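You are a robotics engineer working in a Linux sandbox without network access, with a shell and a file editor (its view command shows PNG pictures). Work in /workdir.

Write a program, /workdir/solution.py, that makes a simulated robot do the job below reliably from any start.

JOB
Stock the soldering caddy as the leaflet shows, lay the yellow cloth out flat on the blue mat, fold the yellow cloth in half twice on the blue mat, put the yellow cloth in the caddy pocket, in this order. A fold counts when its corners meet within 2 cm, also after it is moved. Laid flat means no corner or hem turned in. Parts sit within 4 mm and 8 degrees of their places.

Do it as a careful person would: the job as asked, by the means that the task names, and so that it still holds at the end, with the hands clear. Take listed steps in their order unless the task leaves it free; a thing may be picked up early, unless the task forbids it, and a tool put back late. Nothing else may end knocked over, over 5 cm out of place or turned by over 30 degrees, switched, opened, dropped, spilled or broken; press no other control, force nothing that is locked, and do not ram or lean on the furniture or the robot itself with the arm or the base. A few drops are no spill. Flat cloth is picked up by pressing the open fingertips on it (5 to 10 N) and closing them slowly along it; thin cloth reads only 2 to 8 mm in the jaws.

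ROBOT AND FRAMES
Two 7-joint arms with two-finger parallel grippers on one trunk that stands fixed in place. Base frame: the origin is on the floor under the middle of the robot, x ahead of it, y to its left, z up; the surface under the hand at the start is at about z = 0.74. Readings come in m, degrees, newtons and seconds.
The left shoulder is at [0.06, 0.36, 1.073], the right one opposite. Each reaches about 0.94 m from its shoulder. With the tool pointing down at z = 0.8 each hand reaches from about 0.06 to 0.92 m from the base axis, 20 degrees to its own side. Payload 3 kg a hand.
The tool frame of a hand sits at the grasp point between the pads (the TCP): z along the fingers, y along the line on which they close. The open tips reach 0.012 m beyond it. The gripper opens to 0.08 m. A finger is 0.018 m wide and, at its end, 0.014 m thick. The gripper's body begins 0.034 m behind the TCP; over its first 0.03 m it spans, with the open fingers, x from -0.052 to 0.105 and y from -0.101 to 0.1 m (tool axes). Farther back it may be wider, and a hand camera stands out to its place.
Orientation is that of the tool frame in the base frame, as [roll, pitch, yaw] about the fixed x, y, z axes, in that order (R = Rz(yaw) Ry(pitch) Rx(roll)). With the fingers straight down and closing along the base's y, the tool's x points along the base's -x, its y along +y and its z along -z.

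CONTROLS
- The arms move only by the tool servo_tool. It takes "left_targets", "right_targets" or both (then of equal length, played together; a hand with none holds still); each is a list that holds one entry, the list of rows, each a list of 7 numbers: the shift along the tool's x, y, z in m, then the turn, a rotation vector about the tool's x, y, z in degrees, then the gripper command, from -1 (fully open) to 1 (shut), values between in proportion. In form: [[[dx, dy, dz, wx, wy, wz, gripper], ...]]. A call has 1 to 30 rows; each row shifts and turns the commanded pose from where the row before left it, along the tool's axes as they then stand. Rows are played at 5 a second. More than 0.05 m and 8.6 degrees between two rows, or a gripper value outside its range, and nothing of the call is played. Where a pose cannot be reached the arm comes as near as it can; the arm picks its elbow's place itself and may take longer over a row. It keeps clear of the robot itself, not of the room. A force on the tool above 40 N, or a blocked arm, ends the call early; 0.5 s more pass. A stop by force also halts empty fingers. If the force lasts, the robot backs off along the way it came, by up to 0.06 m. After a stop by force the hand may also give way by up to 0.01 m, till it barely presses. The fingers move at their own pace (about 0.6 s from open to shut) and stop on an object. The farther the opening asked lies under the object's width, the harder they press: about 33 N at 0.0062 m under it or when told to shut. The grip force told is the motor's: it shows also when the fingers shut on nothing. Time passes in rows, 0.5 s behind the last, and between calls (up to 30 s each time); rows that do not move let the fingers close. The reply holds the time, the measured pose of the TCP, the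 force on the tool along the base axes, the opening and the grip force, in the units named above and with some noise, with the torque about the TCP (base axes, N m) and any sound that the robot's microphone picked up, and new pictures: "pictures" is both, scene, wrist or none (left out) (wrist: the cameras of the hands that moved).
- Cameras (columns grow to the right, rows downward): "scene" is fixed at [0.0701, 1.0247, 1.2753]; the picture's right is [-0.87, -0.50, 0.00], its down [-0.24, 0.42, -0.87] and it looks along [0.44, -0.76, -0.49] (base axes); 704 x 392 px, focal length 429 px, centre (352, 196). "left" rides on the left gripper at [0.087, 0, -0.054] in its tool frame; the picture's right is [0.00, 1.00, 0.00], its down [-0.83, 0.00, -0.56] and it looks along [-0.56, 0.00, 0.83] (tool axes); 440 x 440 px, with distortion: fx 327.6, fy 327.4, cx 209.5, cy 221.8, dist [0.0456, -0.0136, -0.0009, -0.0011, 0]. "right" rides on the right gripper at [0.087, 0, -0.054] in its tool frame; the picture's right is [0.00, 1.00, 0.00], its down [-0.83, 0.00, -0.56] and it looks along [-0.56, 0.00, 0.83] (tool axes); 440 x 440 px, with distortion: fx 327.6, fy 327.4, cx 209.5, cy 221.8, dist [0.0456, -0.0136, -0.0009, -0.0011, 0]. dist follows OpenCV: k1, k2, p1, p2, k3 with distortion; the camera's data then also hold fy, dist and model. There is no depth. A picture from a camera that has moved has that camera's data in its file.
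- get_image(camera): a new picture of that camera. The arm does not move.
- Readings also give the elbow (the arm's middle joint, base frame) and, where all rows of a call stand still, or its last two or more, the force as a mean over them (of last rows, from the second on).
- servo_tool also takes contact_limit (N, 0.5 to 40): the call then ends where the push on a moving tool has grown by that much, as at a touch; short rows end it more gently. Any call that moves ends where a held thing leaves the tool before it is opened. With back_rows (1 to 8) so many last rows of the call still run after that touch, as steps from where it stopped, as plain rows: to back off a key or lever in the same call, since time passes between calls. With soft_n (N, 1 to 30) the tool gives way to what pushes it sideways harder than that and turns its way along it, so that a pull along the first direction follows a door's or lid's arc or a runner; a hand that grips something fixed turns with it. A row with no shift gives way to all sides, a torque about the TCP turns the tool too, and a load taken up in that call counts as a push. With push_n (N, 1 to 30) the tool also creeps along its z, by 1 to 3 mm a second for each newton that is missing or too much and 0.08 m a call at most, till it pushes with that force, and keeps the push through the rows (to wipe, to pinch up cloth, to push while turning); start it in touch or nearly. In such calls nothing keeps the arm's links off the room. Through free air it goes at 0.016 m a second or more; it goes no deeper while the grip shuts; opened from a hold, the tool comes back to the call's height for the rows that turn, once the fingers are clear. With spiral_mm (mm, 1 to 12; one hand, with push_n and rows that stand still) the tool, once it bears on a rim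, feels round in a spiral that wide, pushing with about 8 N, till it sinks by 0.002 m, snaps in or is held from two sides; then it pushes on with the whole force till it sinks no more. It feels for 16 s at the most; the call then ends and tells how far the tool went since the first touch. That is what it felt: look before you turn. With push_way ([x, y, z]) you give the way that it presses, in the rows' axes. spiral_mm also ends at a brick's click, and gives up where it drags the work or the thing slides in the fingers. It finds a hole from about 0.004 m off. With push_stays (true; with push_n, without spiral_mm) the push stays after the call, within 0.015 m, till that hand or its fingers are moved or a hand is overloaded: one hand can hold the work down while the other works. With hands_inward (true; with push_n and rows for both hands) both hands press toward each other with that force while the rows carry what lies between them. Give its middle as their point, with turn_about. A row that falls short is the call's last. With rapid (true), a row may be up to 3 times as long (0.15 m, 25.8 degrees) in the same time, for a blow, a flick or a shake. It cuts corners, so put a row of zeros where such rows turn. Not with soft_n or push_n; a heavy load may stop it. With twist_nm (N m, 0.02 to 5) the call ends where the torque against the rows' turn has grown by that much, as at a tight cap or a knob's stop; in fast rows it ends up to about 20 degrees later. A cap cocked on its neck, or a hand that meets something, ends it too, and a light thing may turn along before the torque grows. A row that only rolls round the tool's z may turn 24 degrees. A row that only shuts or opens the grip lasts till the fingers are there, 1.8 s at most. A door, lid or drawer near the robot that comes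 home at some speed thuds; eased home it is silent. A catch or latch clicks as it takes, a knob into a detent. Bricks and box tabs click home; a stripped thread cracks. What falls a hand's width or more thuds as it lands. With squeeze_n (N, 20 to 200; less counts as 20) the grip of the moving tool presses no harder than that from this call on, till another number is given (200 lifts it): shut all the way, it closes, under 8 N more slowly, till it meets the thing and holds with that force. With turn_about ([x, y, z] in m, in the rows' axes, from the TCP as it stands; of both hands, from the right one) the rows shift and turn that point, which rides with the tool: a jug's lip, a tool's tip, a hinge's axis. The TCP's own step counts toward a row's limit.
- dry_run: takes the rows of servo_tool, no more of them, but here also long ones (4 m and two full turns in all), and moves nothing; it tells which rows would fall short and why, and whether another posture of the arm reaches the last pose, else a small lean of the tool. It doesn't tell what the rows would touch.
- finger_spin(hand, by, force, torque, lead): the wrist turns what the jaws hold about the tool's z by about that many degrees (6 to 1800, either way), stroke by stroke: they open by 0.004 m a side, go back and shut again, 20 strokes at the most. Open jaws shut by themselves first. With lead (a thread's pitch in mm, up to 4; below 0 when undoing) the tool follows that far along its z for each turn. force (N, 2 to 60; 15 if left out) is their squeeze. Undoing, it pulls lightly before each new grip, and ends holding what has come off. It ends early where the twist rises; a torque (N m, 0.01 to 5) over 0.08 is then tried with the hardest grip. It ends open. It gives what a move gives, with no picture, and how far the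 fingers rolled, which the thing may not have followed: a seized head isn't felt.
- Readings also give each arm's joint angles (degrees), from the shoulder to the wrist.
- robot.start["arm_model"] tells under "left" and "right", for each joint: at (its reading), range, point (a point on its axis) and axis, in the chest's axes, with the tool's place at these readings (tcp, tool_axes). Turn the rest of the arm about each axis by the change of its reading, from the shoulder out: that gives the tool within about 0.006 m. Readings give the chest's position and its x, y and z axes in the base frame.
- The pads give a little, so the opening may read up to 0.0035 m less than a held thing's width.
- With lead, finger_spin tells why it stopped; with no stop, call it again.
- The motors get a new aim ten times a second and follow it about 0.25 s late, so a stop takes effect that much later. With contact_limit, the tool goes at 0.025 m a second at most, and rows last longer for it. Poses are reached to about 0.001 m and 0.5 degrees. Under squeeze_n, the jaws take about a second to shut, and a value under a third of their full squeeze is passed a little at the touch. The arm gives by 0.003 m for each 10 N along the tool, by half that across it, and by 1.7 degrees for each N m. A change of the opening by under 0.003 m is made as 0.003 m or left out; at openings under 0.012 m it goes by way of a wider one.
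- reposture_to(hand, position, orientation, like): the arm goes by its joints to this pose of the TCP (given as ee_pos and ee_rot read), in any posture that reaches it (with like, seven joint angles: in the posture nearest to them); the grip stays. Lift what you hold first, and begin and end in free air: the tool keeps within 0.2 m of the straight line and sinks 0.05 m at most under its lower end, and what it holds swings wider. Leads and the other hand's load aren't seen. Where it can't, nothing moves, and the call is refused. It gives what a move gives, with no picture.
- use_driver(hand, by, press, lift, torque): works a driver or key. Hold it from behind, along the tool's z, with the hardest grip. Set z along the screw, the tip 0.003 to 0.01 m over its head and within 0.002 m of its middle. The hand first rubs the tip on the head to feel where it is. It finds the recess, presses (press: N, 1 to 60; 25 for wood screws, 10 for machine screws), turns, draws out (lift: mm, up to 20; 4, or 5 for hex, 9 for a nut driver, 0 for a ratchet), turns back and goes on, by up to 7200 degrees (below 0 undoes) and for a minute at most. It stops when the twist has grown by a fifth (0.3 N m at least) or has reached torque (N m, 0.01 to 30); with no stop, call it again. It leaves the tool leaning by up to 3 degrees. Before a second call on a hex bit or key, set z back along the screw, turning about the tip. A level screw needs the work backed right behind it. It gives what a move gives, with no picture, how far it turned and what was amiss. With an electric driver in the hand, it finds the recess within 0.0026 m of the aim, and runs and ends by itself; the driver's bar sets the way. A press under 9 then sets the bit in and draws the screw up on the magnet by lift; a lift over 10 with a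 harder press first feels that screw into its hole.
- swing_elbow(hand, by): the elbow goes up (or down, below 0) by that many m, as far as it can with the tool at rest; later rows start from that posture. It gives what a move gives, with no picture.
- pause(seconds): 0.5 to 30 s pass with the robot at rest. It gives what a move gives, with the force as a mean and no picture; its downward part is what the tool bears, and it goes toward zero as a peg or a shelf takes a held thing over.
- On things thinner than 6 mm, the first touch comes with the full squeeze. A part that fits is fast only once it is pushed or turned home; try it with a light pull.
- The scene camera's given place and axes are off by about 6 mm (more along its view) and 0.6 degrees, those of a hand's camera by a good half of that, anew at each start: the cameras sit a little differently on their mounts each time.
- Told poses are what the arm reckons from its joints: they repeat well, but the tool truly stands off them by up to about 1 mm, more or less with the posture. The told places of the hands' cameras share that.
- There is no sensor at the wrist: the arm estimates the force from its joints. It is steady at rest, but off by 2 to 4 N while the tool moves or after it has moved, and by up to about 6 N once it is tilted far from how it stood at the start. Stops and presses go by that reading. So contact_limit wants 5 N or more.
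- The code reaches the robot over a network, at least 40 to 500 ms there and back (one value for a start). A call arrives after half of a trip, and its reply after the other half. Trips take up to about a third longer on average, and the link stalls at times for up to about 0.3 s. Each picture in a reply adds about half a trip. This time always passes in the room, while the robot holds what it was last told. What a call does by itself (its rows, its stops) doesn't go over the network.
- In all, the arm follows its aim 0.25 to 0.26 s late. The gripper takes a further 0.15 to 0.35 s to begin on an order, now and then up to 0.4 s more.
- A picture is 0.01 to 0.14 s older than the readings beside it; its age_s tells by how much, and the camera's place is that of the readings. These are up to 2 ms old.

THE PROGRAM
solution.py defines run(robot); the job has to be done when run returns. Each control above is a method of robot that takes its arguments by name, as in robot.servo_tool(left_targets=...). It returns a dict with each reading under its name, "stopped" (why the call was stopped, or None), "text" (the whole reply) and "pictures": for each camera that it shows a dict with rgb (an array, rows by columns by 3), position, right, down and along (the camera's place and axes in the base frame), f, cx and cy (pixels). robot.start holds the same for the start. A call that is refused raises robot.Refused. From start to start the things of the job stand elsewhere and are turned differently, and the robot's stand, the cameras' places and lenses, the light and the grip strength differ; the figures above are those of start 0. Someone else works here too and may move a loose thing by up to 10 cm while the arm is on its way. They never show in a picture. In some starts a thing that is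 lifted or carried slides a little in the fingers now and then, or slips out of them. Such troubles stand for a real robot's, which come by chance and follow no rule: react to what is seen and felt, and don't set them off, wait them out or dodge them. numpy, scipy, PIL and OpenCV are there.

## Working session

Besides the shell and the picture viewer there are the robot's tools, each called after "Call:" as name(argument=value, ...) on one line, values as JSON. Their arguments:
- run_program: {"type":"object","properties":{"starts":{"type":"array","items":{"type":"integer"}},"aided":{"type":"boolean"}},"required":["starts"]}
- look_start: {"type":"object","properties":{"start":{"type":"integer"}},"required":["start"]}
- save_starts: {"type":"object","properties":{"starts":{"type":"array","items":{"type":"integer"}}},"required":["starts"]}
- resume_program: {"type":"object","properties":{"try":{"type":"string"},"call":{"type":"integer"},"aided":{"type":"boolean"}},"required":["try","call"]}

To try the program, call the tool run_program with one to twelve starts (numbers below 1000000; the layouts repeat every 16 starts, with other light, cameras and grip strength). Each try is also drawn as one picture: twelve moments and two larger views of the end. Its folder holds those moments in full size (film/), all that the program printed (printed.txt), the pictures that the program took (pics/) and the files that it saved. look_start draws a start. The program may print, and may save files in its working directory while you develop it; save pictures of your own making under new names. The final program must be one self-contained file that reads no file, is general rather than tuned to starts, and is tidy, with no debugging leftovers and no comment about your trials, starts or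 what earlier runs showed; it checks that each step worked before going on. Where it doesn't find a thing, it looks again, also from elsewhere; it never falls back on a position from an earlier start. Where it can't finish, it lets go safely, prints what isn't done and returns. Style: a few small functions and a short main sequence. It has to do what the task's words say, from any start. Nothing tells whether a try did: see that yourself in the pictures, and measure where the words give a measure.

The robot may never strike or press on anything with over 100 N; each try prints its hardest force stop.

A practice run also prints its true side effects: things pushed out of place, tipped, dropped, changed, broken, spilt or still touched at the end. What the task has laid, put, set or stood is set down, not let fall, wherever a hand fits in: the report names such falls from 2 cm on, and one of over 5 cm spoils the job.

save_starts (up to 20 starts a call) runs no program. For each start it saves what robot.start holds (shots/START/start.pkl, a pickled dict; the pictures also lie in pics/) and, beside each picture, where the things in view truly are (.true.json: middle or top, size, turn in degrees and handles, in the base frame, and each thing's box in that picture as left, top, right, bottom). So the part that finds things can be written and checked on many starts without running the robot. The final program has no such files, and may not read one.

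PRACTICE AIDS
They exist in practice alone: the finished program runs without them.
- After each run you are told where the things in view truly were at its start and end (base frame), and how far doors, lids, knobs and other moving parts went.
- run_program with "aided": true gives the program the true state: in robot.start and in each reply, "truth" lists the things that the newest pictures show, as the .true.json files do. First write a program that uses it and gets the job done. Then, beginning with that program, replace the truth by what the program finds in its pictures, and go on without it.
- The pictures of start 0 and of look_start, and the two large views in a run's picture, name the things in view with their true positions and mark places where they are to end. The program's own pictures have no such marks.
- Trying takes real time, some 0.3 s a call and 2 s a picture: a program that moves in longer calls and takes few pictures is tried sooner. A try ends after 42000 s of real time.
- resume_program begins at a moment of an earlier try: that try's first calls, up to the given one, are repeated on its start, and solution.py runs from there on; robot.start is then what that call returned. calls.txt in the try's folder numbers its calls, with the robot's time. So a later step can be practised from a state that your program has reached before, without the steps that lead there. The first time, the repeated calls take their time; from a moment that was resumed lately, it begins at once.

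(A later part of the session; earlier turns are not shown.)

```bash
cd /workdir && cat src/f_cloth.py
```

```text
# ---------------------------------------------------------------- the cloth: taking it and laying it

BITE, GAP, INSET = 0.054, 0.008, 0.009
LOOP, HANGING = 0.028, 0.25
HOLD = 0
THICK, RIDGE = 0.002, 0.044
EMPTY, FOURFOLD = 0.0009, 0.0033


class Pinch:
    """A grip on the cloth's edge: one finger on the mat outside it, the other on the cloth."""

    def __init__(self, hand, point, normal, to_partner, layers=1, lean=None, bite=None):
        bite = bite or BITE
        self.hand, self.point, self.normal, self.layers = hand, point, normal, layers
        self.bite, self.wide, self.floor = bite, bite + GAP, 0.0
        self.calm, self.least = (-0.2, EMPTY) if layers == 1 else (0.0, 0.003 if hand == "left" else 0.0015)
        self.gathered = LOOP if layers == 1 else 0.01 + THICK * layers
        self.inward = across(normal) * np.sign(across(normal) @ to_partner)
        self.yaw = heading(self.inward)
        if lean is None:
            lean = np.interp(norm(to_partner), [0.13, 0.22], [14 if hand == "left" else 22, 0])
        self.upright = leaned(tool(self.yaw), self.inward, lean)
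        self.R = leaned(self.upright, -normal, 0.4 + 1.6 * layers)
        self.start, self.end = point - normal * (bite - GAP) / 2, point - normal * (bite - 0.006)

    def pose(self, xy, height, turned=0.0):
        """The pose that has the shut fingertips at a height over the mat."""
        p, R = in_reach(self.hand, above(xy, height + 0.012), turn(UP, turned) @ self.upright)
        return above(xy, height + tip_depth(R, 0.002)), R

    def pressing(self, height):
        return in_reach(self.hand, above(self.start, self.floor + THICK * self.layers + height + tip_depth(self.R, self.wide)), self.R)

    def margin(self, terrain):
        """The least room that the reach, the mat's edge and the things on the bench leave to this grip."""
        p = above(self.start, self.floor + 0.004 + tip_depth(self.R, self.wide))
        wrist = abs(nearest(self.yaw - easy_yaw(self.hand, p), 0))
        reach = min(reach_left(self.hand, above(xy, 0.014), self.R) for xy in (self.start, self.end))
        on_mat = (self.point + self.normal * (GAP + 0.014) - terrain.bench.corner)[0] + 0.008
        return min(reach + 0.01, on_mat, (150 - wrist) / 1000, self.stretch() - self.calm, terrain.room_for_hand((p, self.R), self.wide))

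    def stretch(self):
        """How far the arm is out beyond the folded postures in which a pressing hand chatters."""
        return norm(self.end - 0.21 * self.R[:2, 2] - SHOULDER[self.hand][:2]) - 0.47


class Ridge(Pinch):
    """A grip with both fingers on the cloth, which rises between them along the line to the other hand."""

    def __init__(self, hand, point, to_partner, layers, leans):
        super().__init__(hand, point, across(unit(to_partner)), to_partner, layers)
        self.start = self.end = point
        self.wide, self.calm, self.least, self.gathered = RIDGE, 0.02, EMPTY, 0.01 + THICK * layers
        for lean in leans:
            self.R = self.upright = leaned(tool(self.yaw), to_partner, lean)
            if self.stretch() > 0.06:
                break


class HemRidge(Ridge):
    """The left hand's ridge at the hems of two layers: it lands nearly upright, and then tips onto the lower one."""

    def __init__(self, hem, to_partner):
        super().__init__("left", hem + to_partner * 0.002, to_partner, 2, [6])
        self.upright, self.least = leaned(self.R, to_partner, 16), FOURFOLD


def edge_grips(left, right, outward, leans=(None, None), **options):
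    """Both hands' grips on the edge between two corners."""
    along = unit(left - right)
    left, right = left - along * INSET, right + along * INSET
    return [Pinch("left", left, outward, right - left, lean=leans[0], **options),
            Pinch("right", right, outward, left - right, lean=leans[1], **options)]


def sheet_grips(corners):
    """Both ends of the open cloth's middle line."""
    left, right = corners[:2].mean(0), corners[2:].mean(0)
    way = unit(right - left)
    return [Ridge("left", left + way * 0.018, way, 1, [0]), Ridge("right", right - way * 0.018, -way, 1, [0, 8, 15, 22])]


def strip_grips(hem, spine):
    """Both ends of the strip's middle line."""
    way = unit(spine - hem)
    return [HemRidge(hem, way), Ridge("right", spine - way * 0.012, -way, 2, [24])]


def stack_grips(corners):
    """Both ends of the folded cloth's near edge."""
    return edge_grips(corners[0], corners[3], across(unit(corners[0] - corners[3])), (5, 24), layers=4, bite=0.037)


def elbow_room(grips):
    return min(arms_apart(*((above(xy, 0.014), g.R) for g, xy in zip(grips, places)))
               for places in ([g.start for g in grips], [g.end for g in grips]))


def come_over(rig, grips):
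    """Brings the open hands just over their grips, the left one from its own side."""
    if all(g.hand == "left" for g in grips):
        rig.travel("right", *RIGHT_REST)
    for g in grips[::-1]:
        p, R = g.pressing(0.12)
        aside = [0, 0.12, 0.03] if g.hand == "left" and len(grips) > 1 else 0
        if not rig.go({g.hand: [in_reach(g.hand, p + aside, g.R) + (g.wide,)]}):
            return False
    return rig.go({g.hand: [g.pressing(height) for height in (0.08, 0.035, 0.02, 0.012, 0.008)] for g in grips})


def stroke(rig, grip, shift, tip):
    """Presses both hands down, while the left one slides inward or tips about its fingertips."""
    (p, R), steps = rig.pose("left"), np.clip(np.arange(8) / 5, 0, 1)
    axes = [leaned(R, grip.inward, tip * s) for s in steps]
    track = [(p + (R - S)[:, 2] * 0.012 + np.r_[grip.inward * shift * s, 0], S, grip.wide) for s, S in zip(steps, axes)]
    rig.play({"left": track, "right": [(*rig.pose("right"), grip.wide)] * 8}, push_n=7, squeeze_n=200)


def bare_lower_hem(rig, grip):
    """Slides the top layer back till enough of the hem below it shows, and tips the fingers onto that."""
    stroke(rig, grip, 0, 0)
    stroke(rig, grip, 0.011, 0)
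    view, (p, R), behind = rig.view("left"), rig.pose("left"), np.arange(0.04, 0, -0.0005)
    on_cloth = sample(yellow(view), view.pixels(above(p + R[:, 2] * 0.012, 0) - np.outer(behind, np.r_[grip.inward, 0]))) > 0.5
    more = 0.014 - max(behind[on_cloth], default=0)
    log("  hem lacks", more)  #DEV
    if more > 0.002:
        stroke(rig, grip, more, 0)
    stroke(rig, grip, 0, 16)


def gather(rig, grips):
    """Presses the open fingers on the cloth and shuts them slowly; a hem is held as an open loop, which leaves no crease."""
    hands, least = [g.hand for g in grips], grips[-1].gathered
    for attempt in range(3):
        wide = min(grips[0].wide, max(rig.width(hand) for hand in hands))
        openings = np.r_[[wide] * 6, np.arange(wide - 0.0045, least + 0.001, -0.0045), [least] * 2]
        shifts = (wide - np.r_[wide, wide, openings[:-2]]) / 2
        stop = rig.play({g.hand: [(rig.pose(g.hand)[0] + np.r_[unit(g.end - g.start), 0] * s, rig.pose(g.hand)[1], opening)
                                  for s, opening in zip(shifts, openings)] for g in grips}, push_n=7, squeeze_n=200)
        if not stop or max(rig.width(hand) for hand in hands) < least + 0.007:
            break
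    if least == LOOP:
        rig.play({hand: [(*raised(rig.pose(hand), 0.0025), opening) for opening in (least, HOLD, HOLD, HOLD, HOLD)] for hand in hands}, squeeze_n=20, pictures=PICS)
        log("  LOOP", BITE, LOOP, HOLD, *[(rig.width(h), rig.now[h + "_gripper_force"]) for h in hands])  #DEV
        loose = [hand for hand in hands if HOLD and rig.now[hand + "_gripper_force"] < 5]
        if loose:
            rig.play({hand: [(*rig.pose(hand), 0)] * 3 for hand in loose})
    else:
        rig.play({hand: [(*raised(rig.pose(hand), 0.001), 0)] * 4 for hand in hands}, pictures=PICS)


def pinch_up(rig, grips):
    """Takes the cloth by these grips; lets go again unless all hands hold all its layers."""
    hands = [g.hand for g in grips]
    if come_over(rig, grips):
        if isinstance(grips[0], HemRidge):
            bare_lower_hem(rig, grips[0])
        gather(rig, grips)
        for g in grips:
            if rig.width(g.hand) < EMPTY and rig.go({g.hand: [g.pressing(up) + (g.wide,) for up in (0.012, 0.02, 0.02, 0.012, 0.008)]}):
                log("  REGRIP", g.hand)  #DEV
                gather(rig, [g])
        say(rig, "pinched %s %d stretch %s" % (type(grips[0]).__name__, grips[-1].layers, np.round([g.stretch() for g in grips], 2)), hands)  #DEV
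        if all(rig.width(g.hand) > g.least for g in grips):
            return True
    log("  PINCH FAILED")  #DEV
    rig.play({hand: [(*raised(rig.pose(hand), up), 0.04) for up in (0.003, 0.004, 0.005, 0.02, 0.05)] for hand in hands})
    return False


class Carry:
    """The hands that hold the cloth; they move as one, given by their middle and the heading along the held edge."""

    def __init__(self, rig, grips):
        self.rig, self.grips, self.hands = rig, grips, [g.hand for g in grips]
        places = [rig.pose(g.hand)[0][:2] if rig else g.end for g in grips]
        self.start, self.half = np.mean(places, 0), norm(places[0] - places[-1]) / 2
        self.line = nearest(heading(places[0] - places[-1] if self.half else across(grips[0].normal)), 80)

    def poses(self, middle, height, line):
        return [g.pose(middle + toward(line) * self.half * side, height, line - self.line) for g, side in zip(self.grips, (1, -1))]

    def move(self, stages, speed, **options):
        return self.rig.move(dict(zip(self.hands, zip(*(self.poses(*stage) for stage in stages)))), speed, **options)

    def lift(self, over, to, height, line):
        """Peels the cloth off the mat and takes it, hanging, to a place."""
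        over = (self.start + over) / 2
        stages = [(self.start, 0.04, self.line), (over, height * 0.7, self.line)]
        stages += [(over + (to - over) * s, height + 0.02, self.line + (line - self.line) * s) for s in (0.2, 0.4, 0.6, 0.8, 1)]
        self.move(stages + [(to, height, line)] * 3, 0.18, pictures=PICS)

    def tighten(self, middle, height, line, most):
        """Parts the hands, each by so much at the most, till the cloth between them is taut."""
        track, before = [], self.half
        for self.half in np.arange(before, np.clip(0.139, before, before + most) + 0.003, 0.0025):
            track.append([pose + (self.rig.opening[hand],) for hand, pose in zip(HANDS, self.poses(middle, height, line))])
        stop = self.rig.play(dict(zip(HANDS, zip(*track))), contact_limit=6)
        self.half = norm(self.rig.pose("left")[0] - self.rig.pose("right")[0]) / 2 - 0.003 * bool(stop)
        say(self.rig, "tightened %.3f to %.3f" % (2 * before, 2 * self.half))  #DEV

    def lay(self, hem, way, length, laid, line, floor=0.0, drag=0.05, aside=0.0):
        """Lays so much of the hanging length along a way, the trailing hem ending at a place; it may come in from the left."""
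        top, left = floor + length, toward(line) * aside
        stages = [(hem - way * drag + left, top + 0.012), (hem - way * (drag - 0.04) + left * 0.7, top - 0.008),
                  (hem + way * (laid + 0.025), top - laid - 0.01)]
        self.move([stage + (line,) for stage in stages], 0.12, pictures=PICS)

    def is_flipped(self, way, line):
        """Whether cloth that is laid along a way comes to lie the other side up."""
        return toward(heading(self.grips[0].normal) + line - self.line) @ way < 0

    def let_go(self, way, flipped, wide=0.058, push=0.0):
        """Opens the fingers so that the cloth between them unrolls along the way; a hem that is turned over is wiped open."""
        if flipped:
            steps = [(0, 0, 0.03), (0, 0, 0.03)] + [(s, 0, 0.03) for s in np.arange(0.014, wide + 0.022, 0.012)]
        else:
            opening = np.linspace(0.02, wide, 5)
            steps = [(s / 2, 0, w) for s, w in zip(np.r_[0, 0, opening], np.r_[opening, wide, wide])]
            steps += [(wide / 2 + push * s, 0, wide) for s in (0.33, 0.67, 1) if push]
        steps += [(steps[-1][0], up, steps[-1][2]) for up in (0.02, 0.05)]
        tracks = {hand: [] for hand in self.hands}
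        for hand, (s, up, opening) in itertools.product(self.hands, steps):
            p, R = self.rig.pose(hand)
            q, S = in_reach(hand, p + np.r_[way * s, up], R)
            tracks[hand].append((q + UP * (tip_depth(S, opening) - tip_depth(R, 0.002)), S, opening))
        self.rig.play(tracks, pictures=PICS)


# ---------------------------------------------------------------- the cloth: where to lay it

def room_on_mat(terrain, corners):
    x, y = (corners - terrain.bench.corner).T
    hems = np.linspace(corners, np.roll(corners, 1, 0), 12).reshape(-1, 2)
    room = terrain.room(np.c_[hems, [MAT + 0.003] * len(hems)])
    return min(x.min() - 0.005, y.min() + 0.405, room.min() - 0.012 - np.mean(room < 0))


def carry_margins(terrain, grips, line, stages):
    """The room for both hands at these stages (middle, height, how far they may lean to reach) of laying the cloth."""
    carry = Carry(None, grips)
    for middle, height, lean in stages:
        for g, side in zip(grips, (1, -1)):
            yield lean + reach_left(g.hand, above(middle + toward(line) * carry.half * side, height), turn(UP, line - carry.line) @ g.upright)
        poses = carry.poses(middle, height, line)
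        yield 2 * (arms_apart(*poses) - 0.04)
        yield from (2 * terrain.room_for_hand(pose, 0.03) for pose in poses)


def grip_margins(terrain, grips):
    yield from (g.stretch() - g.calm for g in grips)
    yield 2 * (elbow_room(grips) - 0.04)
    yield from (g.margin(terrain) for g in grips)


def spread_margins(terrain, middle, u):
    """The room for the hands as they lay the open cloth from far to near."""
    grips = edge_grips(*corners_of(middle, u, SIDE, SIDE)[1:3], u)
    return carry_margins(terrain, grips, heading(u) + 90, [(middle - u * 0.11, 0.01, 0.06), (middle + u * 0.17, 0.27, 0.12)])


def aslant_margins(terrain, middle, u):
    """The room for laying cloth that is not yet open on its right, and for taking its left edge."""
    yield room_on_mat(terrain, corners_of(middle + across(u) * 0.02, u, SIDE, SIDE - 0.04))
    yield from grip_margins(terrain, edge_grips(*corners_of(middle, u, SIDE, SIDE)[:2], across(u)))
    yield from spread_margins(terrain, middle, u)


def flat_margins(terrain, middle, u):
    """The room for laying the open cloth, for taking its far edge and for taking its middle line."""
    corners = corners_of(middle, u, SIDE, SIDE)
    yield room_on_mat(terrain, corners)
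    yield from grip_margins(terrain, sheet_grips(corners))
    yield from grip_margins(terrain, edge_grips(*corners[1:3], u))
    yield from spread_margins(terrain, middle, u)


def strip_margins(terrain, middle, u):
    """The room for laying the cloth as a strip along u with its spine on the right, and for taking that up."""
    hem, spine = (middle + across(u) * side * SIDE / 4 for side in (1, -1))
    yield room_on_mat(terrain, corners_of(middle, u, SIDE, SIDE / 2))
< truncated lines 284-295 >
...margins(terrain, grips, heading(u) + 90, [(middle + u * 0.16, 0.14, 0.08), (middle - u * 0.06, 0.012, 0.03)])


def best_place(terrain, headings, margins, ahead=0.21):
    """The middle and the direction that leave the most room."""
    best, most = None, -1.0
    for step in (0.02, 0.005):
        centre, angles = (best[0], heading(best[1]) + np.array([-3, 0, 3])) if best else (terrain.bench.corner + [ahead, -0.18], headings)
        for x, y, angle in itertools.product(*[range(-2, 3) if best else sorted(range(-4, 5), key=abs)] * 2, angles):
            place, least = (centre + step * np.array([x, y]), toward(angle)), 1.0
            for margin in margins(terrain, *place):
                least = min(least, margin)
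                if least <= most:
                    break
            else:
                best, most = place, least
    log("  place", best[0] - terrain.bench.corner, heading(best[1]), np.round(list(margins(terrain, *best)), 3))  #DEV
    return best


# ---------------------------------------------------------------- the cloth: laying it flat

def tip_grips(shape, top_only):
    """One-hand grips at the outline's tips, by the edge or on the top layer, each with its tip."""
    for i, hand, side in itertools.product(shape.tips or [0], HANDS, (1, -1)):
        out = shape.line(i - 15, i + 15)[1]
        if top_only:
            yield i, Ridge(hand, shape[i] - out * 0.045, out * side, 2, [0])
        else:
            yield i, Pinch(hand, shape[i] - out * 0.004, out, across(out) * side)


def draw_out(rig, bench, shape, grip):
    """Lifts the cloth with one hand and draws it out on the mat, so that a corner of it trails; tells where the hand was."""
    hand, row = grip.hand, min(0.29, 0.58 - bench.corner[0])
    end, way = (bench.corner + [row, -0.37], toward(-87)) if hand == "right" else (bench.corner + [row - 0.14, -0.07], toward(125))
    if not pinch_up(rig, [grip]):
        return grip.point
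    R = tool(nearest(grip.yaw + heading(way) - heading(grip.normal), easy_yaw(hand, above(end, 0)), 180))
    back = max(s for s in np.arange(0.1, 0.34, 0.02) if s < 0.11 or reach_left(hand, above(end - way * s, 0.36)) > -0.1)
    rig.go({hand: [(above(grip.end, 0.08), None), in_reach(hand, above(shape.middle, 0.3), grip.R), in_reach(hand, above(end - way * back, 0.38), R)]})
    rig.move({hand: [in_reach(hand, above(end - way * back * s, z), R) for s, z in ((0.85, 0.31), (0.55, 0.19), (0.1, 0.045), (0, 0.03))]})
    Carry(rig, [grip]).let_go(way, R[:2, 1] @ way * (grip.upright[:2, 1] @ grip.normal) < 0, 0.03)
    return end + way * BITE / 2


def sweep(rig, terrain, shape, tried):
    """Draws the cloth out by its best tip."""
    grips = []
    for i, grip in tip_grips(shape, shape.is_folded()):
        worth = shape.corner(i)[1] + 8 * norm(shape[i] - shape.middle) - sum(norm(shape[i] - p) < 0.06 for p in tried)
        worth += 0.2 * (grip.hand == "right") - abs(nearest(grip.yaw - easy_yaw(grip.hand, above(shape[i], 0)), 0)) / 1000
        grips.append((worth + 30 * min(grip.margin(terrain), 0) - 2 * (grip.margin(terrain) < 0) + 6 * min(grip.stretch(), 0), grip))
    grip = max(grips, key=lambda pair: pair[0])[1]
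    log("  sweep", grip.hand, grip.point, shape.is_folded())  #DEV
    return tried[-2:] + [draw_out(rig, terrain.bench, shape, grip)]


def fetch_back(rig, terrain, shape):
    """Draws cloth that lies on the caddy or its board back onto the mat."""
    spots = [shape.middle + (point - shape.middle) * s for point in shape.ring[::20] for s in (0.2, 0.5, 0.7)]
    grips = [Ridge("right", spot, toward(yaw), 4, [0]) for spot in spots for yaw in (0, 45, 90)]
    for grip in grips:
        grip.floor = terrain.heights[terrain.cell(grip.point)] - MAT
    log("  fetch back")  #DEV
    return [draw_out(rig, terrain.bench, shape, max(grips, key=lambda grip: grip.margin(terrain)))]


def beside(shape, tip, side):
    """The place on the outline next to a tip at which to grip it, and the outward normal there."""
    point, normal = shape.line(tip + 2 * side, tip + 14 * side)
    return point + across(normal) * side * (INSET - 0.016), normal


def spread_choices(shape):
    """Pairs of places on the outline to lift the cloth by, each with its worth; the first is at a corner."""
    looks = {i: shape.corner(i)[1] for i in shape.tips}
    for i, s, k in itertools.product(shape.tips, (-1, 1), range(60, 200)):
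        j = i + k * s
        length, other = norm(shape[j] - shape[i]), looks.get(j % len(shape.ring))
        if other is not None and -0.06 < length - SIDE < 0.02:
            worth = looks[i] + other + (0.2 + looks[i] * other) * np.exp(-((length - SIDE + 0.005) / 0.02) ** 2)
            yield worth - 8 * shape.waviness(i, j), beside(shape, i, s), beside(shape, j, -s)
        elif k % 4 == 0 and 0.14 < length < 0.28 and shape.waviness(j - 14, j + 14) < 0.008:
            worth = 1.5 * looks[i] - 2 * abs(length - 0.22) - 10 * shape.waviness(j - 14, j + 14)
            yield worth - 5 * shape.waviness(i, j), beside(shape, i, s), shape.line(j - 9, j + 9)


def plan_spread(terrain, shape, tried):
    """The best two grips that the hands can take, and the hand that has the corner; far edges come to lie flatter."""
    plans = []
    for (worth, *places), hands in itertools.product(spread_choices(shape), (HANDS, HANDS[::-1])):
        apart = places[0][0] - places[1][0]
        grips = sorted((Pinch(h, *place, apart * s) for h, place, s in zip(hands, places, (-1, 1))), key=lambda g: g.hand)
        line = nearest(heading(grips[0].end - grips[1].end), 80)
        if -5 < line < 182:
            worth -= abs(line - 90) / 400 + sum(0.25 * (norm(g.point - p) < 0.05) for g in grips for p in tried)
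            worth += 0.15 * (hands[0] == "left") + 2 * shape.area / SIDE ** 2 * all(g.normal @ toward(line - 90) > 0 for g in grips)
            plans.append((worth + 4 * sum(min(g.stretch(), 0) for g in grips), grips, hands[0]))
    for worth, grips, lead in sorted(plans, key=lambda plan: -plan[0]):
        if worth > -0.3 and min(g.margin(terrain) for g in grips) > 0 and elbow_room(grips) > 0.055:
            log("  plan", worth, lead, np.array([g.point for g in grips]), elbow_room(grips))  #DEV
            return grips, lead


def spread(rig, shape, places, tried, grips, lead):
    """Lifts the cloth with both hands till it hangs free, and lays it down from far to near."""
    if not pinch_up(rig, grips):
        return tried + [g.point for g in grips] * 2
    carry, (middle, u) = Carry(rig, grips), places[0]
    carry.lift(shape.middle, middle + u * 0.1, HANGING + 0.04, heading(u) + 90)
    carry.tighten(middle + u * 0.1, HANGING + 0.04, heading(u) + 90, 0.07)
    rest = max(SIDE / 2 - INSET - carry.half - 0.015, 0)
    middle, u = places[int(rest > 0.01 and lead == "left")]
    line, length = heading(u) + 90, HANGING + min(rest, 0.025)
    end = middle - u * (HANGING - SIDE / 2) + toward(line) * (rest if lead == "left" else -rest)
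    say(rig, "  hung rest %.3f" % rest, HANDS)  #DEV
    carry.move([(end + u * (length - 0.03), length + 0.035, line)] * 3, 0.18)
    carry.lay(end + u * length, -u, length, length - 0.045, line)
    carry.move([(end, 0.005, line)], 0.1)
    log("  laid flipped", carry.is_flipped(-u, line))  #DEV
    carry.let_go(-u, carry.is_flipped(-u, line))
    return [rig.pose(hand)[0][:2] for hand in HANDS]


def wipe(rig, terrain, hand, corner, out, length):
    """Strokes a corner outward with shut fingertips, just clear of the mat."""
    stages = [(length, 0.13), (length, 0.03), (length, 0.012), (length, 0.0035), (0.012, 0.0035), (0.007, 0.0035), (0.007, 0.012)]
    strokes = []
    for yaw in heading(out) + np.arange(0, 360, 45):
        axes = [in_reach(hand, above(corner - out * back, 0.014), tool(yaw))[1] for back, _ in stages]
        poses = [(above(corner - out * back, height + tip_depth(R, 0)), R, 0) for (back, height), R in zip(stages, axes)]
        room = min(min(terrain.room_for_hand(pose[:2], 0), reach_left(hand, *pose[:2]) + 0.01, 0.015) for pose in poses[3:6])
        strokes.append((room - abs(nearest(yaw - easy_yaw(hand, poses[0][0]), 0)) / 20000, poses))
    room, poses = max(strokes, key=lambda stroke: stroke[0])
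    log("  wipe", hand, corner, length, room)  #DEV
    if room > 0 and rig.go({hand: poses[:2]}):
        rig.move({hand: poses[2:]}, 0.06)
    rig.lift([hand], 0.14)


def smooth(rig, terrain, shape, u):
    """Wipes out the corners that are turned in; gives the shape as seen from right above it then."""
    for look in range(3):
        shape = look_at_cloth(rig, terrain.bench, shape.middle)
        middle, u, size = shape.frame(u)
        corners = corners_of(middle, u, *size)
        missing = shape.missing(corners)
        shape.flaw()  #DEV
        if look == 2 or not 0.008 + 0.002 * look < missing.max() < 0.04:
            return shape
        for hand, ends in (("right", (2, 3)), ("left", (0, 1))):
            for i in (i for i in ends if missing[i] > 0.008):
                wipe(rig, terrain, hand, corners[i], unit(corners[i] - middle), 2 * missing[i] + 0.04)
                park(rig, terrain.bench, hand)


def lay_flat(rig, terrain, places):
    """Works the cloth open step by step; gives its corners once it lies flat where it can be folded."""
    tried, areas, allowed = [], [], 0.009
    for attempt in range(30):
        shape = look_at_cloth(rig, terrain.bench)
        if shape.flaw() < 0.032:
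            shape = smooth(rig, terrain, shape, places[0][1])
            corners = shape.corners(places[0][1])
            log("  ridge margins", np.round(list(grip_margins(terrain, sheet_grips(corners))), 3))  #DEV
            if shape.flaw() < allowed and min(grip_margins(terrain, sheet_grips(corners))) > -0.005:
                return corners
            allowed = min(allowed + 0.001, 0.013)
        areas.append(shape.area / SIDE ** 2)
        stuck = len(areas) > 9 or len(areas) > 2 and max(areas[-2:]) < min(areas[-3] + 0.03, 0.8)
        plan = areas[-1] > 0.3 and not stuck and not shape.is_folded() and plan_spread(terrain, shape, tried)
        if plan:
            tried = spread(rig, shape, places, tried, *plan)
        elif shape.middle[1] > terrain.bench.corner[1] + 0.02:
            tried, areas = fetch_back(rig, terrain, look_at_cloth(rig, terrain.bench, terrain.bench.pocket, 0.02)), []
        else:
            tried, areas = sweep(rig, terrain, shape, tried), []
    raise Unfinished("the cloth could not be laid flat")


# ---------------------------------------------------------------- the cloth: folding it

def drape(rig, grips, hem, way, drag, aside=0.0):
    """Lifts the cloth by a ridge till its halves hang together, and drags them along a way as it lays them down."""
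    carry, length, line = Carry(rig, grips), (SIDE - grips[0].wide) / 2, nearest(heading(way) + 90, 80, 180)
    start = hem - way * (drag + 0.02) + toward(line) * aside
    carry.lift(carry.start, start, length + 0.02, line)
    carry.tighten(start, length + 0.02, line, 0.06 * carry.half)
    gaps("hanging")  #DEV
    carry.lay(hem - way * drag / 4, way, length, length - 0.04, line, 0, drag, aside)
    carry.move([(hem + way * (length + 0.002), 0.004 * grips[-1].layers + 0.004, line)], 0.08, pictures=PICS)
    gaps("draped")  #DEV
    carry.let_go(way, False, 0.045, PUSH * (grips[-1].layers > 1))


def fold_once(rig, terrain, corners, place):
    """Folds the flat cloth into a strip; gives the strip's shape if the layers match."""
    grips, (middle, u) = sheet_grips(corners), place
    aimed(grips)  #DEV
    if pinch_up(rig, grips):
        drape(rig, grips, middle + across(u) * SIDE / 4, -across(u), 0.04)
        shape = look_at_cloth(rig, terrain.bench, middle, 0.003)
        gaps("ONCE")  #DEV
        if shape.mismatch(u, SIDE, SIDE / 2) < 0.006:
            return shape


def fold_again(rig, terrain, strip, along, place):
    """Folds the strip into a square; tells whether the hands got hold of both layers."""
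    corners, (middle, u) = strip.corners(along), place
    way = -across(unit(corners[1] - corners[0]))
    inside = corners[:2].mean(0) + way * SIDE / 4
    grips = strip_grips(strip.edge(inside, -way), strip.edge(inside, way))
    log("  strip margins", np.round(list(grip_margins(terrain, grips)), 3))  #DEV
    if not pinch_up(rig, grips):
        return False
    drape(rig, grips, middle + u * SIDE / 4, -u, 0.068, 0.045)
    return True


def lay_in_pocket(rig, terrain, grips, corners):
    """Lifts the folded cloth by its spine and draws it into the pocket from far to near."""
    carry, length, floor, way = Carry(rig, grips), 0.118, HOLE_FLOOR - MAT, toward(180)
    hem = terrain.bench.pocket + [0.066, -0.01]
    carry.lift(corners.mean(0), hem - way * 0.045 + [0, 0.02], length + 0.06, 90)
    gaps("carried")  #DEV
    carry.lay(hem - way * 0.005, way, length, length - 0.045, 90, floor, 0.04, 0.024)
    carry.move([(hem + way * length, floor + 0.012, 90)], 0.08, pictures=PICS)
    log("  pocket room", np.array([terrain.room_for_hand(rig.pose(g.hand), 0.03) for g in grips]))  #DEV
    gaps("down")  #DEV
    carry.let_go(way, False, 0.028)


def into_pocket(rig, terrain, place):
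    """Puts the cloth into the pocket if it is folded neatly; tells whether it lies there as neatly."""
    for attempt in range(3):
        shape = look_at_cloth(rig, terrain.bench, place[0], 0.005)
        gaps("TWICE")  #DEV
        if shape.mismatch(place[1], SIDE / 2, SIDE / 2) > 0.009:
            return False
        corners = shape.corners(place[1])
        log("  stack margins", np.round(list(grip_margins(terrain, stack_grips(corners))), 3))  #DEV
        if pinch_up(rig, stack_grips(corners)):
            gaps("stack")  #DEV
            lay_in_pocket(rig, terrain, stack_grips(corners), corners)
            shape = look_at_cloth(rig, terrain.bench, terrain.bench.pocket, HOLE_FLOOR - MAT + 0.005)
            gaps("POCKET")  #DEV
            log("  inside", abs(shape.ring - terrain.bench.pocket).max())  #DEV
            return shape.mismatch(toward(0), SIDE / 2, SIDE / 2) < 0.011 and abs(shape.ring - terrain.bench.pocket).max() < 0.103
    return False


def stow_cloth(rig, bench):
    """Lays the cloth flat, folds it twice and puts it into the pocket; begins anew where the layers don't match."""
    look_at_cloth(rig, bench)
    terrain = Terrain(bench, bench.solids())
    rig.keep_off = terrain.keep_off
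    flat = [best_place(terrain, range(0, 31, 5), flat_margins), best_place(terrain, range(-30, -14, 5), aslant_margins)]
    strip = best_place(terrain, range(30, 61, 5), strip_margins)
    stack = best_place(terrain, range(0, 41, 10), stack_margins, 0.27)
    for attempt in range(8):
        shape = fold_once(rig, terrain, lay_flat(rig, terrain, flat), strip)
        if shape and fold_again(rig, terrain, shape, strip[1], stack) and into_pocket(rig, terrain, stack):
            return
    raise Unfinished("the cloth could not be folded neatly")
```

```bash
cd /workdir && sed -n 278,300p src/f_cloth.py && cat src/e_shape.py src/g_main.py exp/dbg.py exp/e24.py exp/e25.py b.sh
```

```text
def strip_margins(terrain, middle, u):
    """The room for laying the cloth as a strip along u with its spine on the right, and for taking that up."""
    hem, spine = (middle + across(u) * side * SIDE / 4 for side in (1, -1))
    yield room_on_mat(terrain, corners_of(middle, u, SIDE, SIDE / 2))
    yield from grip_margins(terrain, strip_grips(hem, spine))
    grips = sheet_grips(corners_of(middle, u, SIDE, SIDE))
    yield from carry_margins(terrain, grips, heading(u), [(hem, 0.13, 0.05), (spine, 0.01, 0.04)])


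def stack_margins(terrain, middle, u):
    """The room for laying the cloth folded twice, from far to near, and for taking it up again."""
    corners = corners_of(middle, u, SIDE / 2, SIDE / 2)
    yield room_on_mat(terrain, corners)
    yield from grip_margins(terrain, stack_grips(corners))
    grips = strip_grips(corners[:2].mean(0) - across(u) * 0.013, corners[2:].mean(0))
    yield from carry_margins(terrain, grips, heading(u) + 90, [(middle + u * 0.16, 0.14, 0.08), (middle - u * 0.06, 0.012, 0.03)])


def best_place(terrain, headings, margins, ahead=0.21):
    """The middle and the direction that leave the most room."""
    best, most = None, -1.0
# ---------------------------------------------------------------- the cloth: its shape

SIDE = 0.295
STEP = 0.002


class Shape:
    """The cloth's outline on the mat, counterclockwise in even steps, with its tips."""

    def __init__(self, points):
        ring = np.r_[points, points[:1]]
        along = np.r_[0, np.cumsum(norm(np.diff(ring, axis=0)))]
        ring = np.stack([np.interp(np.arange(0, along[-1], STEP), along, c) for c in ring.T], 1)
        area = cv2.contourArea(ring.astype(np.float32), oriented=True)
        self.ring = ndimage.gaussian_filter1d(ring if area > 0 else ring[::-1], 0.7, axis=0, mode="wrap")
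        self.area, self.middle = abs(area), ring.mean(0)
        back, ahead = (np.roll(self.ring, k, 0) - self.ring for k in (12, -12))
        angle = (heading(back.T) - heading(ahead.T)) % 360
        self.tips = list(np.nonzero((angle == ndimage.minimum_filter1d(angle, 21, mode="wrap")) & (angle < 140))[0])

    def __getitem__(self, index):
        return self.ring[index % len(self.ring)]

    def between(self, i, j):
        return self[np.arange(i, j + np.sign(j - i), np.sign(j - i))]

    def line(self, i, j):
        """A point of the outline between two indices, and the outward normal there."""
        points = self.between(min(i, j), max(i, j))
        half = len(points) // 2
        return points.mean(0), -across(unit(points[-half:].mean(0) - points[:half].mean(0)))

    def waviness(self, i, j):
        points = self.between(i, j)
        return abs((points - points[0]) @ across(unit(points[-1] - points[0]))).max()

    def corner(self, i):
        """Where the hems at a tip would meet, and how much (0 to 1) the tip looks like a flat corner."""
        (a, m), (b, n) = self.line(i - 28, i - 7), self.line(i + 7, i + 28)
        if abs(m @ n) > 0.8:
            return self[i], 0.0
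        meet = np.linalg.solve([m, n], [a @ m, b @ n])
        missing = norm(self.between(i - 8, i + 8) - meet).min()
        wavy = sum(self.waviness(i + 2 * s, i + 55 * s) for s in (-1, 1))
        return meet, np.exp(-(m @ n / 0.33) ** 2 - (missing / 0.012) ** 2 - (wavy / 0.028) ** 2)

    def frame(self, u):
        """The rectangle that the hems lie on: its middle, its direction nearest to u, and its size along and across that."""
        def misfit(x):
            return (abs((self.ring - x[:2]) @ np.c_[toward(x[2]), across(toward(x[2]))]) - x[3:] / 2).max(1)

        angle = nearest(cv2.minAreaRect(np.float32(self.ring * 1000))[2], heading(u), 90)
        x = np.r_[self.middle, angle, np.ptp(self.ring @ np.c_[toward(angle), across(toward(angle))], axis=0) - 0.005]
        for scale in (0.004, 0.0015):
            x = least_squares(misfit, x, loss="cauchy", f_scale=scale, x_scale=[1, 1, 400, 1, 1]).x
        return x[:2], toward(x[2]), x[3:]

    def corners(self, u):
        """Where the hems near each corner would meet, in the order of corners_of."""
        middle, u, size = self.frame(u)
        axes, found = np.c_[u, across(u)], []
        for corner in (corners_of(middle, u, *size) - middle) @ axes:
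            inside = (corner - (self.ring - middle) @ axes) * np.sign(corner)
            hems = [inside[(abs(inside[:, 1 - k] - 0.04) < 0.027) & (inside[:, k] < 0.03), k] for k in (0, 1)]
            found.append(middle + axes @ (corner - np.sign(corner) * [np.percentile(np.r_[hem, 0.03], 30) for hem in hems]))
        return np.array(found)

    def missing(self, corners):
        return np.array([norm(self.ring - corner).min() for corner in corners])

    def flaw(self):
        """How much (m) a hem or a corner lacks at worst, if the cloth is to lie flat."""
        middle, u, size = self.frame(toward(0))
        missing = self.missing(corners_of(middle, u, *size))
        dent = (size / 2 - abs((self.ring - middle) @ np.c_[u, across(u)])).min(1).max()
        log("  flat?", round(self.area / SIDE ** 2, 3), size, np.round(missing, 3), dent)  #DEV
        return max(*missing, *abs(size - SIDE), 0.75 * dent, (1 - self.area / SIDE ** 2) * 0.22)

    def mismatch(self, u, deep, wide):
        """By how much (m) layers stand out at worst, if the cloth is to be folded to this size; a lack counts for less."""
        corners = self.corners(u)
        excess = norm(corners - np.roll(corners, -1, 0)) - [deep, wide, deep, wide]
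        log("  folded?", (excess * 1000).round(1), "missing", (self.missing(corners) * 1000).round(), round(self.area / deep / wide, 3))  #DEV
        return max(excess.max(), -excess.min() / 3, self.missing(corners).max() / 3, (1 - self.area / deep / wide) / 25)

    def is_folded(self):
        return self.area < 0.6 * SIDE ** 2 and self.area > 0.85 * np.prod(cv2.minAreaRect(np.float32(self.ring))[1])

    def edge(self, start, way):
        """Where the outline lies from a place in the cloth, going one way."""
        ahead = (abs((self.ring - start) @ across(way)) < 0.035) & ((self.ring - start) @ way > 0)
        return start + way * np.percentile((self.ring[ahead] - start) @ way, 40)


def corners_of(middle, u, deep, wide):
    """Near left, far left, far right and near right."""
    return np.array([middle + u * deep / 2 * a + across(u) * wide / 2 * b for a, b in ((-1, 1), (1, 1), (1, -1), (-1, -1))])


def park(rig, bench, hand):
    left_rest = above(np.maximum(bench.corner + [0.18, 0.42], [0.5, 0]), 0.28), tool(-60)
    rig.travel(hand, *(RIGHT_REST if hand == "right" else left_rest))


def camera_over(middle):
    """The right hand's pose for a look at a place, from as nearly above it as the arm reaches."""
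    out = unit(middle - SHOULDER["right"][:2])
    for pitch in range(28, -1, -4):
        pose = camera_at(above(middle - out * 0.37 * np.tan(np.radians(28 - pitch)), 0.37), max(heading(out), 20), pitch)
        if reach_left("right", *pose) > 0.01:
            break
    return pose


def look_at_cloth(rig, bench, middle=None, height=0.002):
    """The cloth's shape, seen from above a place or over the whole free strip, failing that from elsewhere."""
    rig.lift(HANDS, 0.1)
    park(rig, bench, "left")
    wide = [camera_at(above(bench.corner + [0.075, y], 0.47), 0, 10) for y in (-0.2, 0.1, -0.35)]
    for pose in wide if middle is None else [camera_over(middle)] + wide:
        rig.travel("right", *pose)
        view = bench.note(rig.view("right"))
        cl("state" if middle is None else "close")  #DEV
        outlines, _ = cv2.findContours(yellow(view).astype(np.uint8), cv2.RETR_EXTERNAL, cv2.CHAIN_APPROX_NONE)
        if any(cv2.contourArea(outline) > 1500 for outline in outlines):
            return Shape(view.on_level(max(outlines, key=cv2.contourArea)[:, 0], MAT + height)[:, :2])
    raise Unfinished("the cloth was not found")
# ---------------------------------------------------------------- the job

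def clear_hands(rig):
    """Sets down whatever a hand still holds, and takes both hands up."""
    for hand in HANDS:
        if rig.opening[hand] < 0.015 and rig.width(hand) > EMPTY:
            rig.move({hand: [(above(rig.pose(hand)[0], 0.02), None)]}, 0.05, contact_limit=7)
            rig.play({hand: [(*rig.pose(hand), rig.width(hand) + 0.02)] * 3})
    rig.lift(HANDS, CRUISE)


def run(robot):
    rig, undone = Rig(robot), ["stocking the caddy", "laying out, folding and stowing the cloth"]
    try:
        bench = meet_bench(rig)
        stock(rig, bench)
        undone.pop(0)
        stow_cloth(rig, bench)
    except (Unfinished, robot.Refused) as why:
        print("Not done: %s (%s)." % ("; ".join(undone), why))
        clear_hands(rig)
import time as _time, os as _os
_T0=_time.time()
_LOG=open('log.txt','w')
try: START=int(_os.getcwd().split('start')[-1])
except Exception: START=0
VAR=START//16
TRUTH={}
def log(*a):
    print(*[np.round(x,4).tolist() if isinstance(x,(np.ndarray,np.floating,float)) else x for x in a],file=_LOG,flush=True)
def note_truth(reply):
    for t in reply.get('truth') or []: TRUTH[t['name']]=t
def say(rig, tag, hands=HANDS):
    n=rig.now
    log(tag, 't',n['t'], 'real %.0f'%(_time.time()-_T0), *[f"| {h[0]} {n[h+'_ee_pos']} F {n[h+'_ft_force']} w {n[h+'_grip_width']}" for h in hands])
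def cl(tag):
    c=TRUTH.get('yellow cloth')
    if c: log(tag,c['own_corners'],'open',c['lies_open'],'top',c['top_z'],{k:v for k,v in c.items() if k not in ('name','centre','corners','own_corners','lies_open','top_z','box')} or '')
TN={'mask bottle':'solder mask bottle','tinner pot':'tip tinner pot','paste jar':'solder paste jar'}
def tell(part, text):
    t=TRUTH.get(TN.get(part.name,part.name))
    if not part.pose: return log('  ',part.name,text,'NOT FOUND',t and t['centre'])
    log('  ',part.name,text,'at',part.pose[0].round(3),'tilt %.0f'%part.tilt(),*(['err',((part.pose[0]-t['centre'])*1000).round(1),'true tilt',t['tilt']] if t else []))
def true(): return np.array(TRUTH['yellow cloth']['own_corners'])
def gaps(tag):
    if 'yellow cloth' not in TRUTH: return
    c=true(); t=TRUTH['yellow cloth']; log(tag,'gaps',(np.sort([norm(c[i]-c[j]) for i in range(4) for j in range(i)])*1000).round().astype(int),'xy',(c[:,:2]*1000).round().astype(int),'z',((c[:,2]-MAT)*1000).round().astype(int),'top',round((t['top_z']-MAT)*1000),'open',t['lies_open'])
def aimed(grips):
    if 'yellow cloth' not in TRUTH: return
    c=true()[:,:2]; v=unit(grips[0].point-grips[1].point); u=-across(v); q=(c-grips[0].point)@np.c_[u,v]; o=np.argsort(-q[:,1])
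    log('AIM off',np.round([-1000*q[o[:2],0].mean(),-1000*q[o[2:],0].mean()],1),'len',np.round(1000*abs(q[o[::2],0]-q[o[1::2],0])),'z',((true()[o,2]-MAT)*1000).round(),'w',grips[0].wide,'open',TRUTH['yellow cloth']['lies_open'])
PICS='wrist'; T_STOCK=950; T_CLOTH=800; LIMIT=[1e9]
_look,_advance=look_at_cloth,advance
def look_at_cloth(rig,bench,middle=None,height=.002):
    if middle is None and rig.now['t']>LIMIT[0]: raise Unfinished('time')
    return _look(rig,bench,middle,height)
def advance(rig,bench,aside):
    if rig.now['t']>T_STOCK: raise Unfinished('stock time')
    return _advance(rig,bench,aside)
def run(robot):
    import traceback
    rig=Rig(robot); note_truth(robot.start); bench=meet_bench(rig)
    log('SETUP',START,(bench.caddy[0].round(4).tolist(),rig.mount['left'].round(4).tolist(),rig.mount['right'].round(4).tolist()))
    for step in (stock,stow_cloth):
        try: step(rig,bench); print(step.__name__,'done',rig.now['t'])
        except Unfinished as why: print('UNFINISHED',why); clear_hands(rig)
        except Exception: log(traceback.format_exc()); print('CRASH',step.__name__); clear_hands(rig)
        say(rig,'END '+step.__name__); LIMIT[0]=rig.now['t']+T_CLOTH
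PICS='wrist'; T_CLOTH=700; LIMIT=[1e9]; PUSH=[0,.02][VAR%2]
_look,_plan,_smooth=look_at_cloth,plan_spread,smooth; RNG=np.random.default_rng(START)
def look_at_cloth(rig,bench,middle=None,height=.002):
    global BITE,LOOP,HOLD
    if middle is None and rig.now['t']>LIMIT[0]: raise Unfinished('time')
    if middle is None: BITE,LOOP,HOLD=float(RNG.choice([.05,.054,.058])),float(RNG.choice([.024,.031])),float(RNG.choice([0,.012]))
    return _look(rig,bench,middle,height)
def smooth(rig,terrain,shape,u):
    shape=_smooth(rig,terrain,shape,u)
    if shape.flaw()<.02:
        rig.travel('right',*camera_at(above(shape.middle-toward(heading(u)+80)*.3,.3),heading(u)+80,-4)); rig.view('right'); say(rig,'SIDE',['right']); cl('side')
    return shape
def run(robot):
    import traceback
    rig=Rig(robot); note_truth(robot.start); bench=meet_bench(rig)
    log('SETUP',START,(bench.caddy[0].round(4).tolist(),rig.mount['left'].round(4).tolist(),rig.mount['right'].round(4).tolist()))
    for p in bench.parts: p.pose=bench.seat(p,90)
    _look(rig,bench); LIMIT[0]=rig.now['t']+T_CLOTH
    try: stow_cloth(rig,bench); print('done',rig.now['t'])
    except Unfinished as why: print('UNFINISHED',why); clear_hands(rig)
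    except Exception: log(traceback.format_exc()); print('CRASH'); clear_hands(rig)
    say(rig,'END')
#!/bin/bash
./build.sh src/a_core.py src/b_view.py exp/dbg.py src/c_parts.py src/d_find.py src/d_bench.py src/d_stock.py src/e_shape.py src/f_cloth.py src/g_main.py "$@"
```

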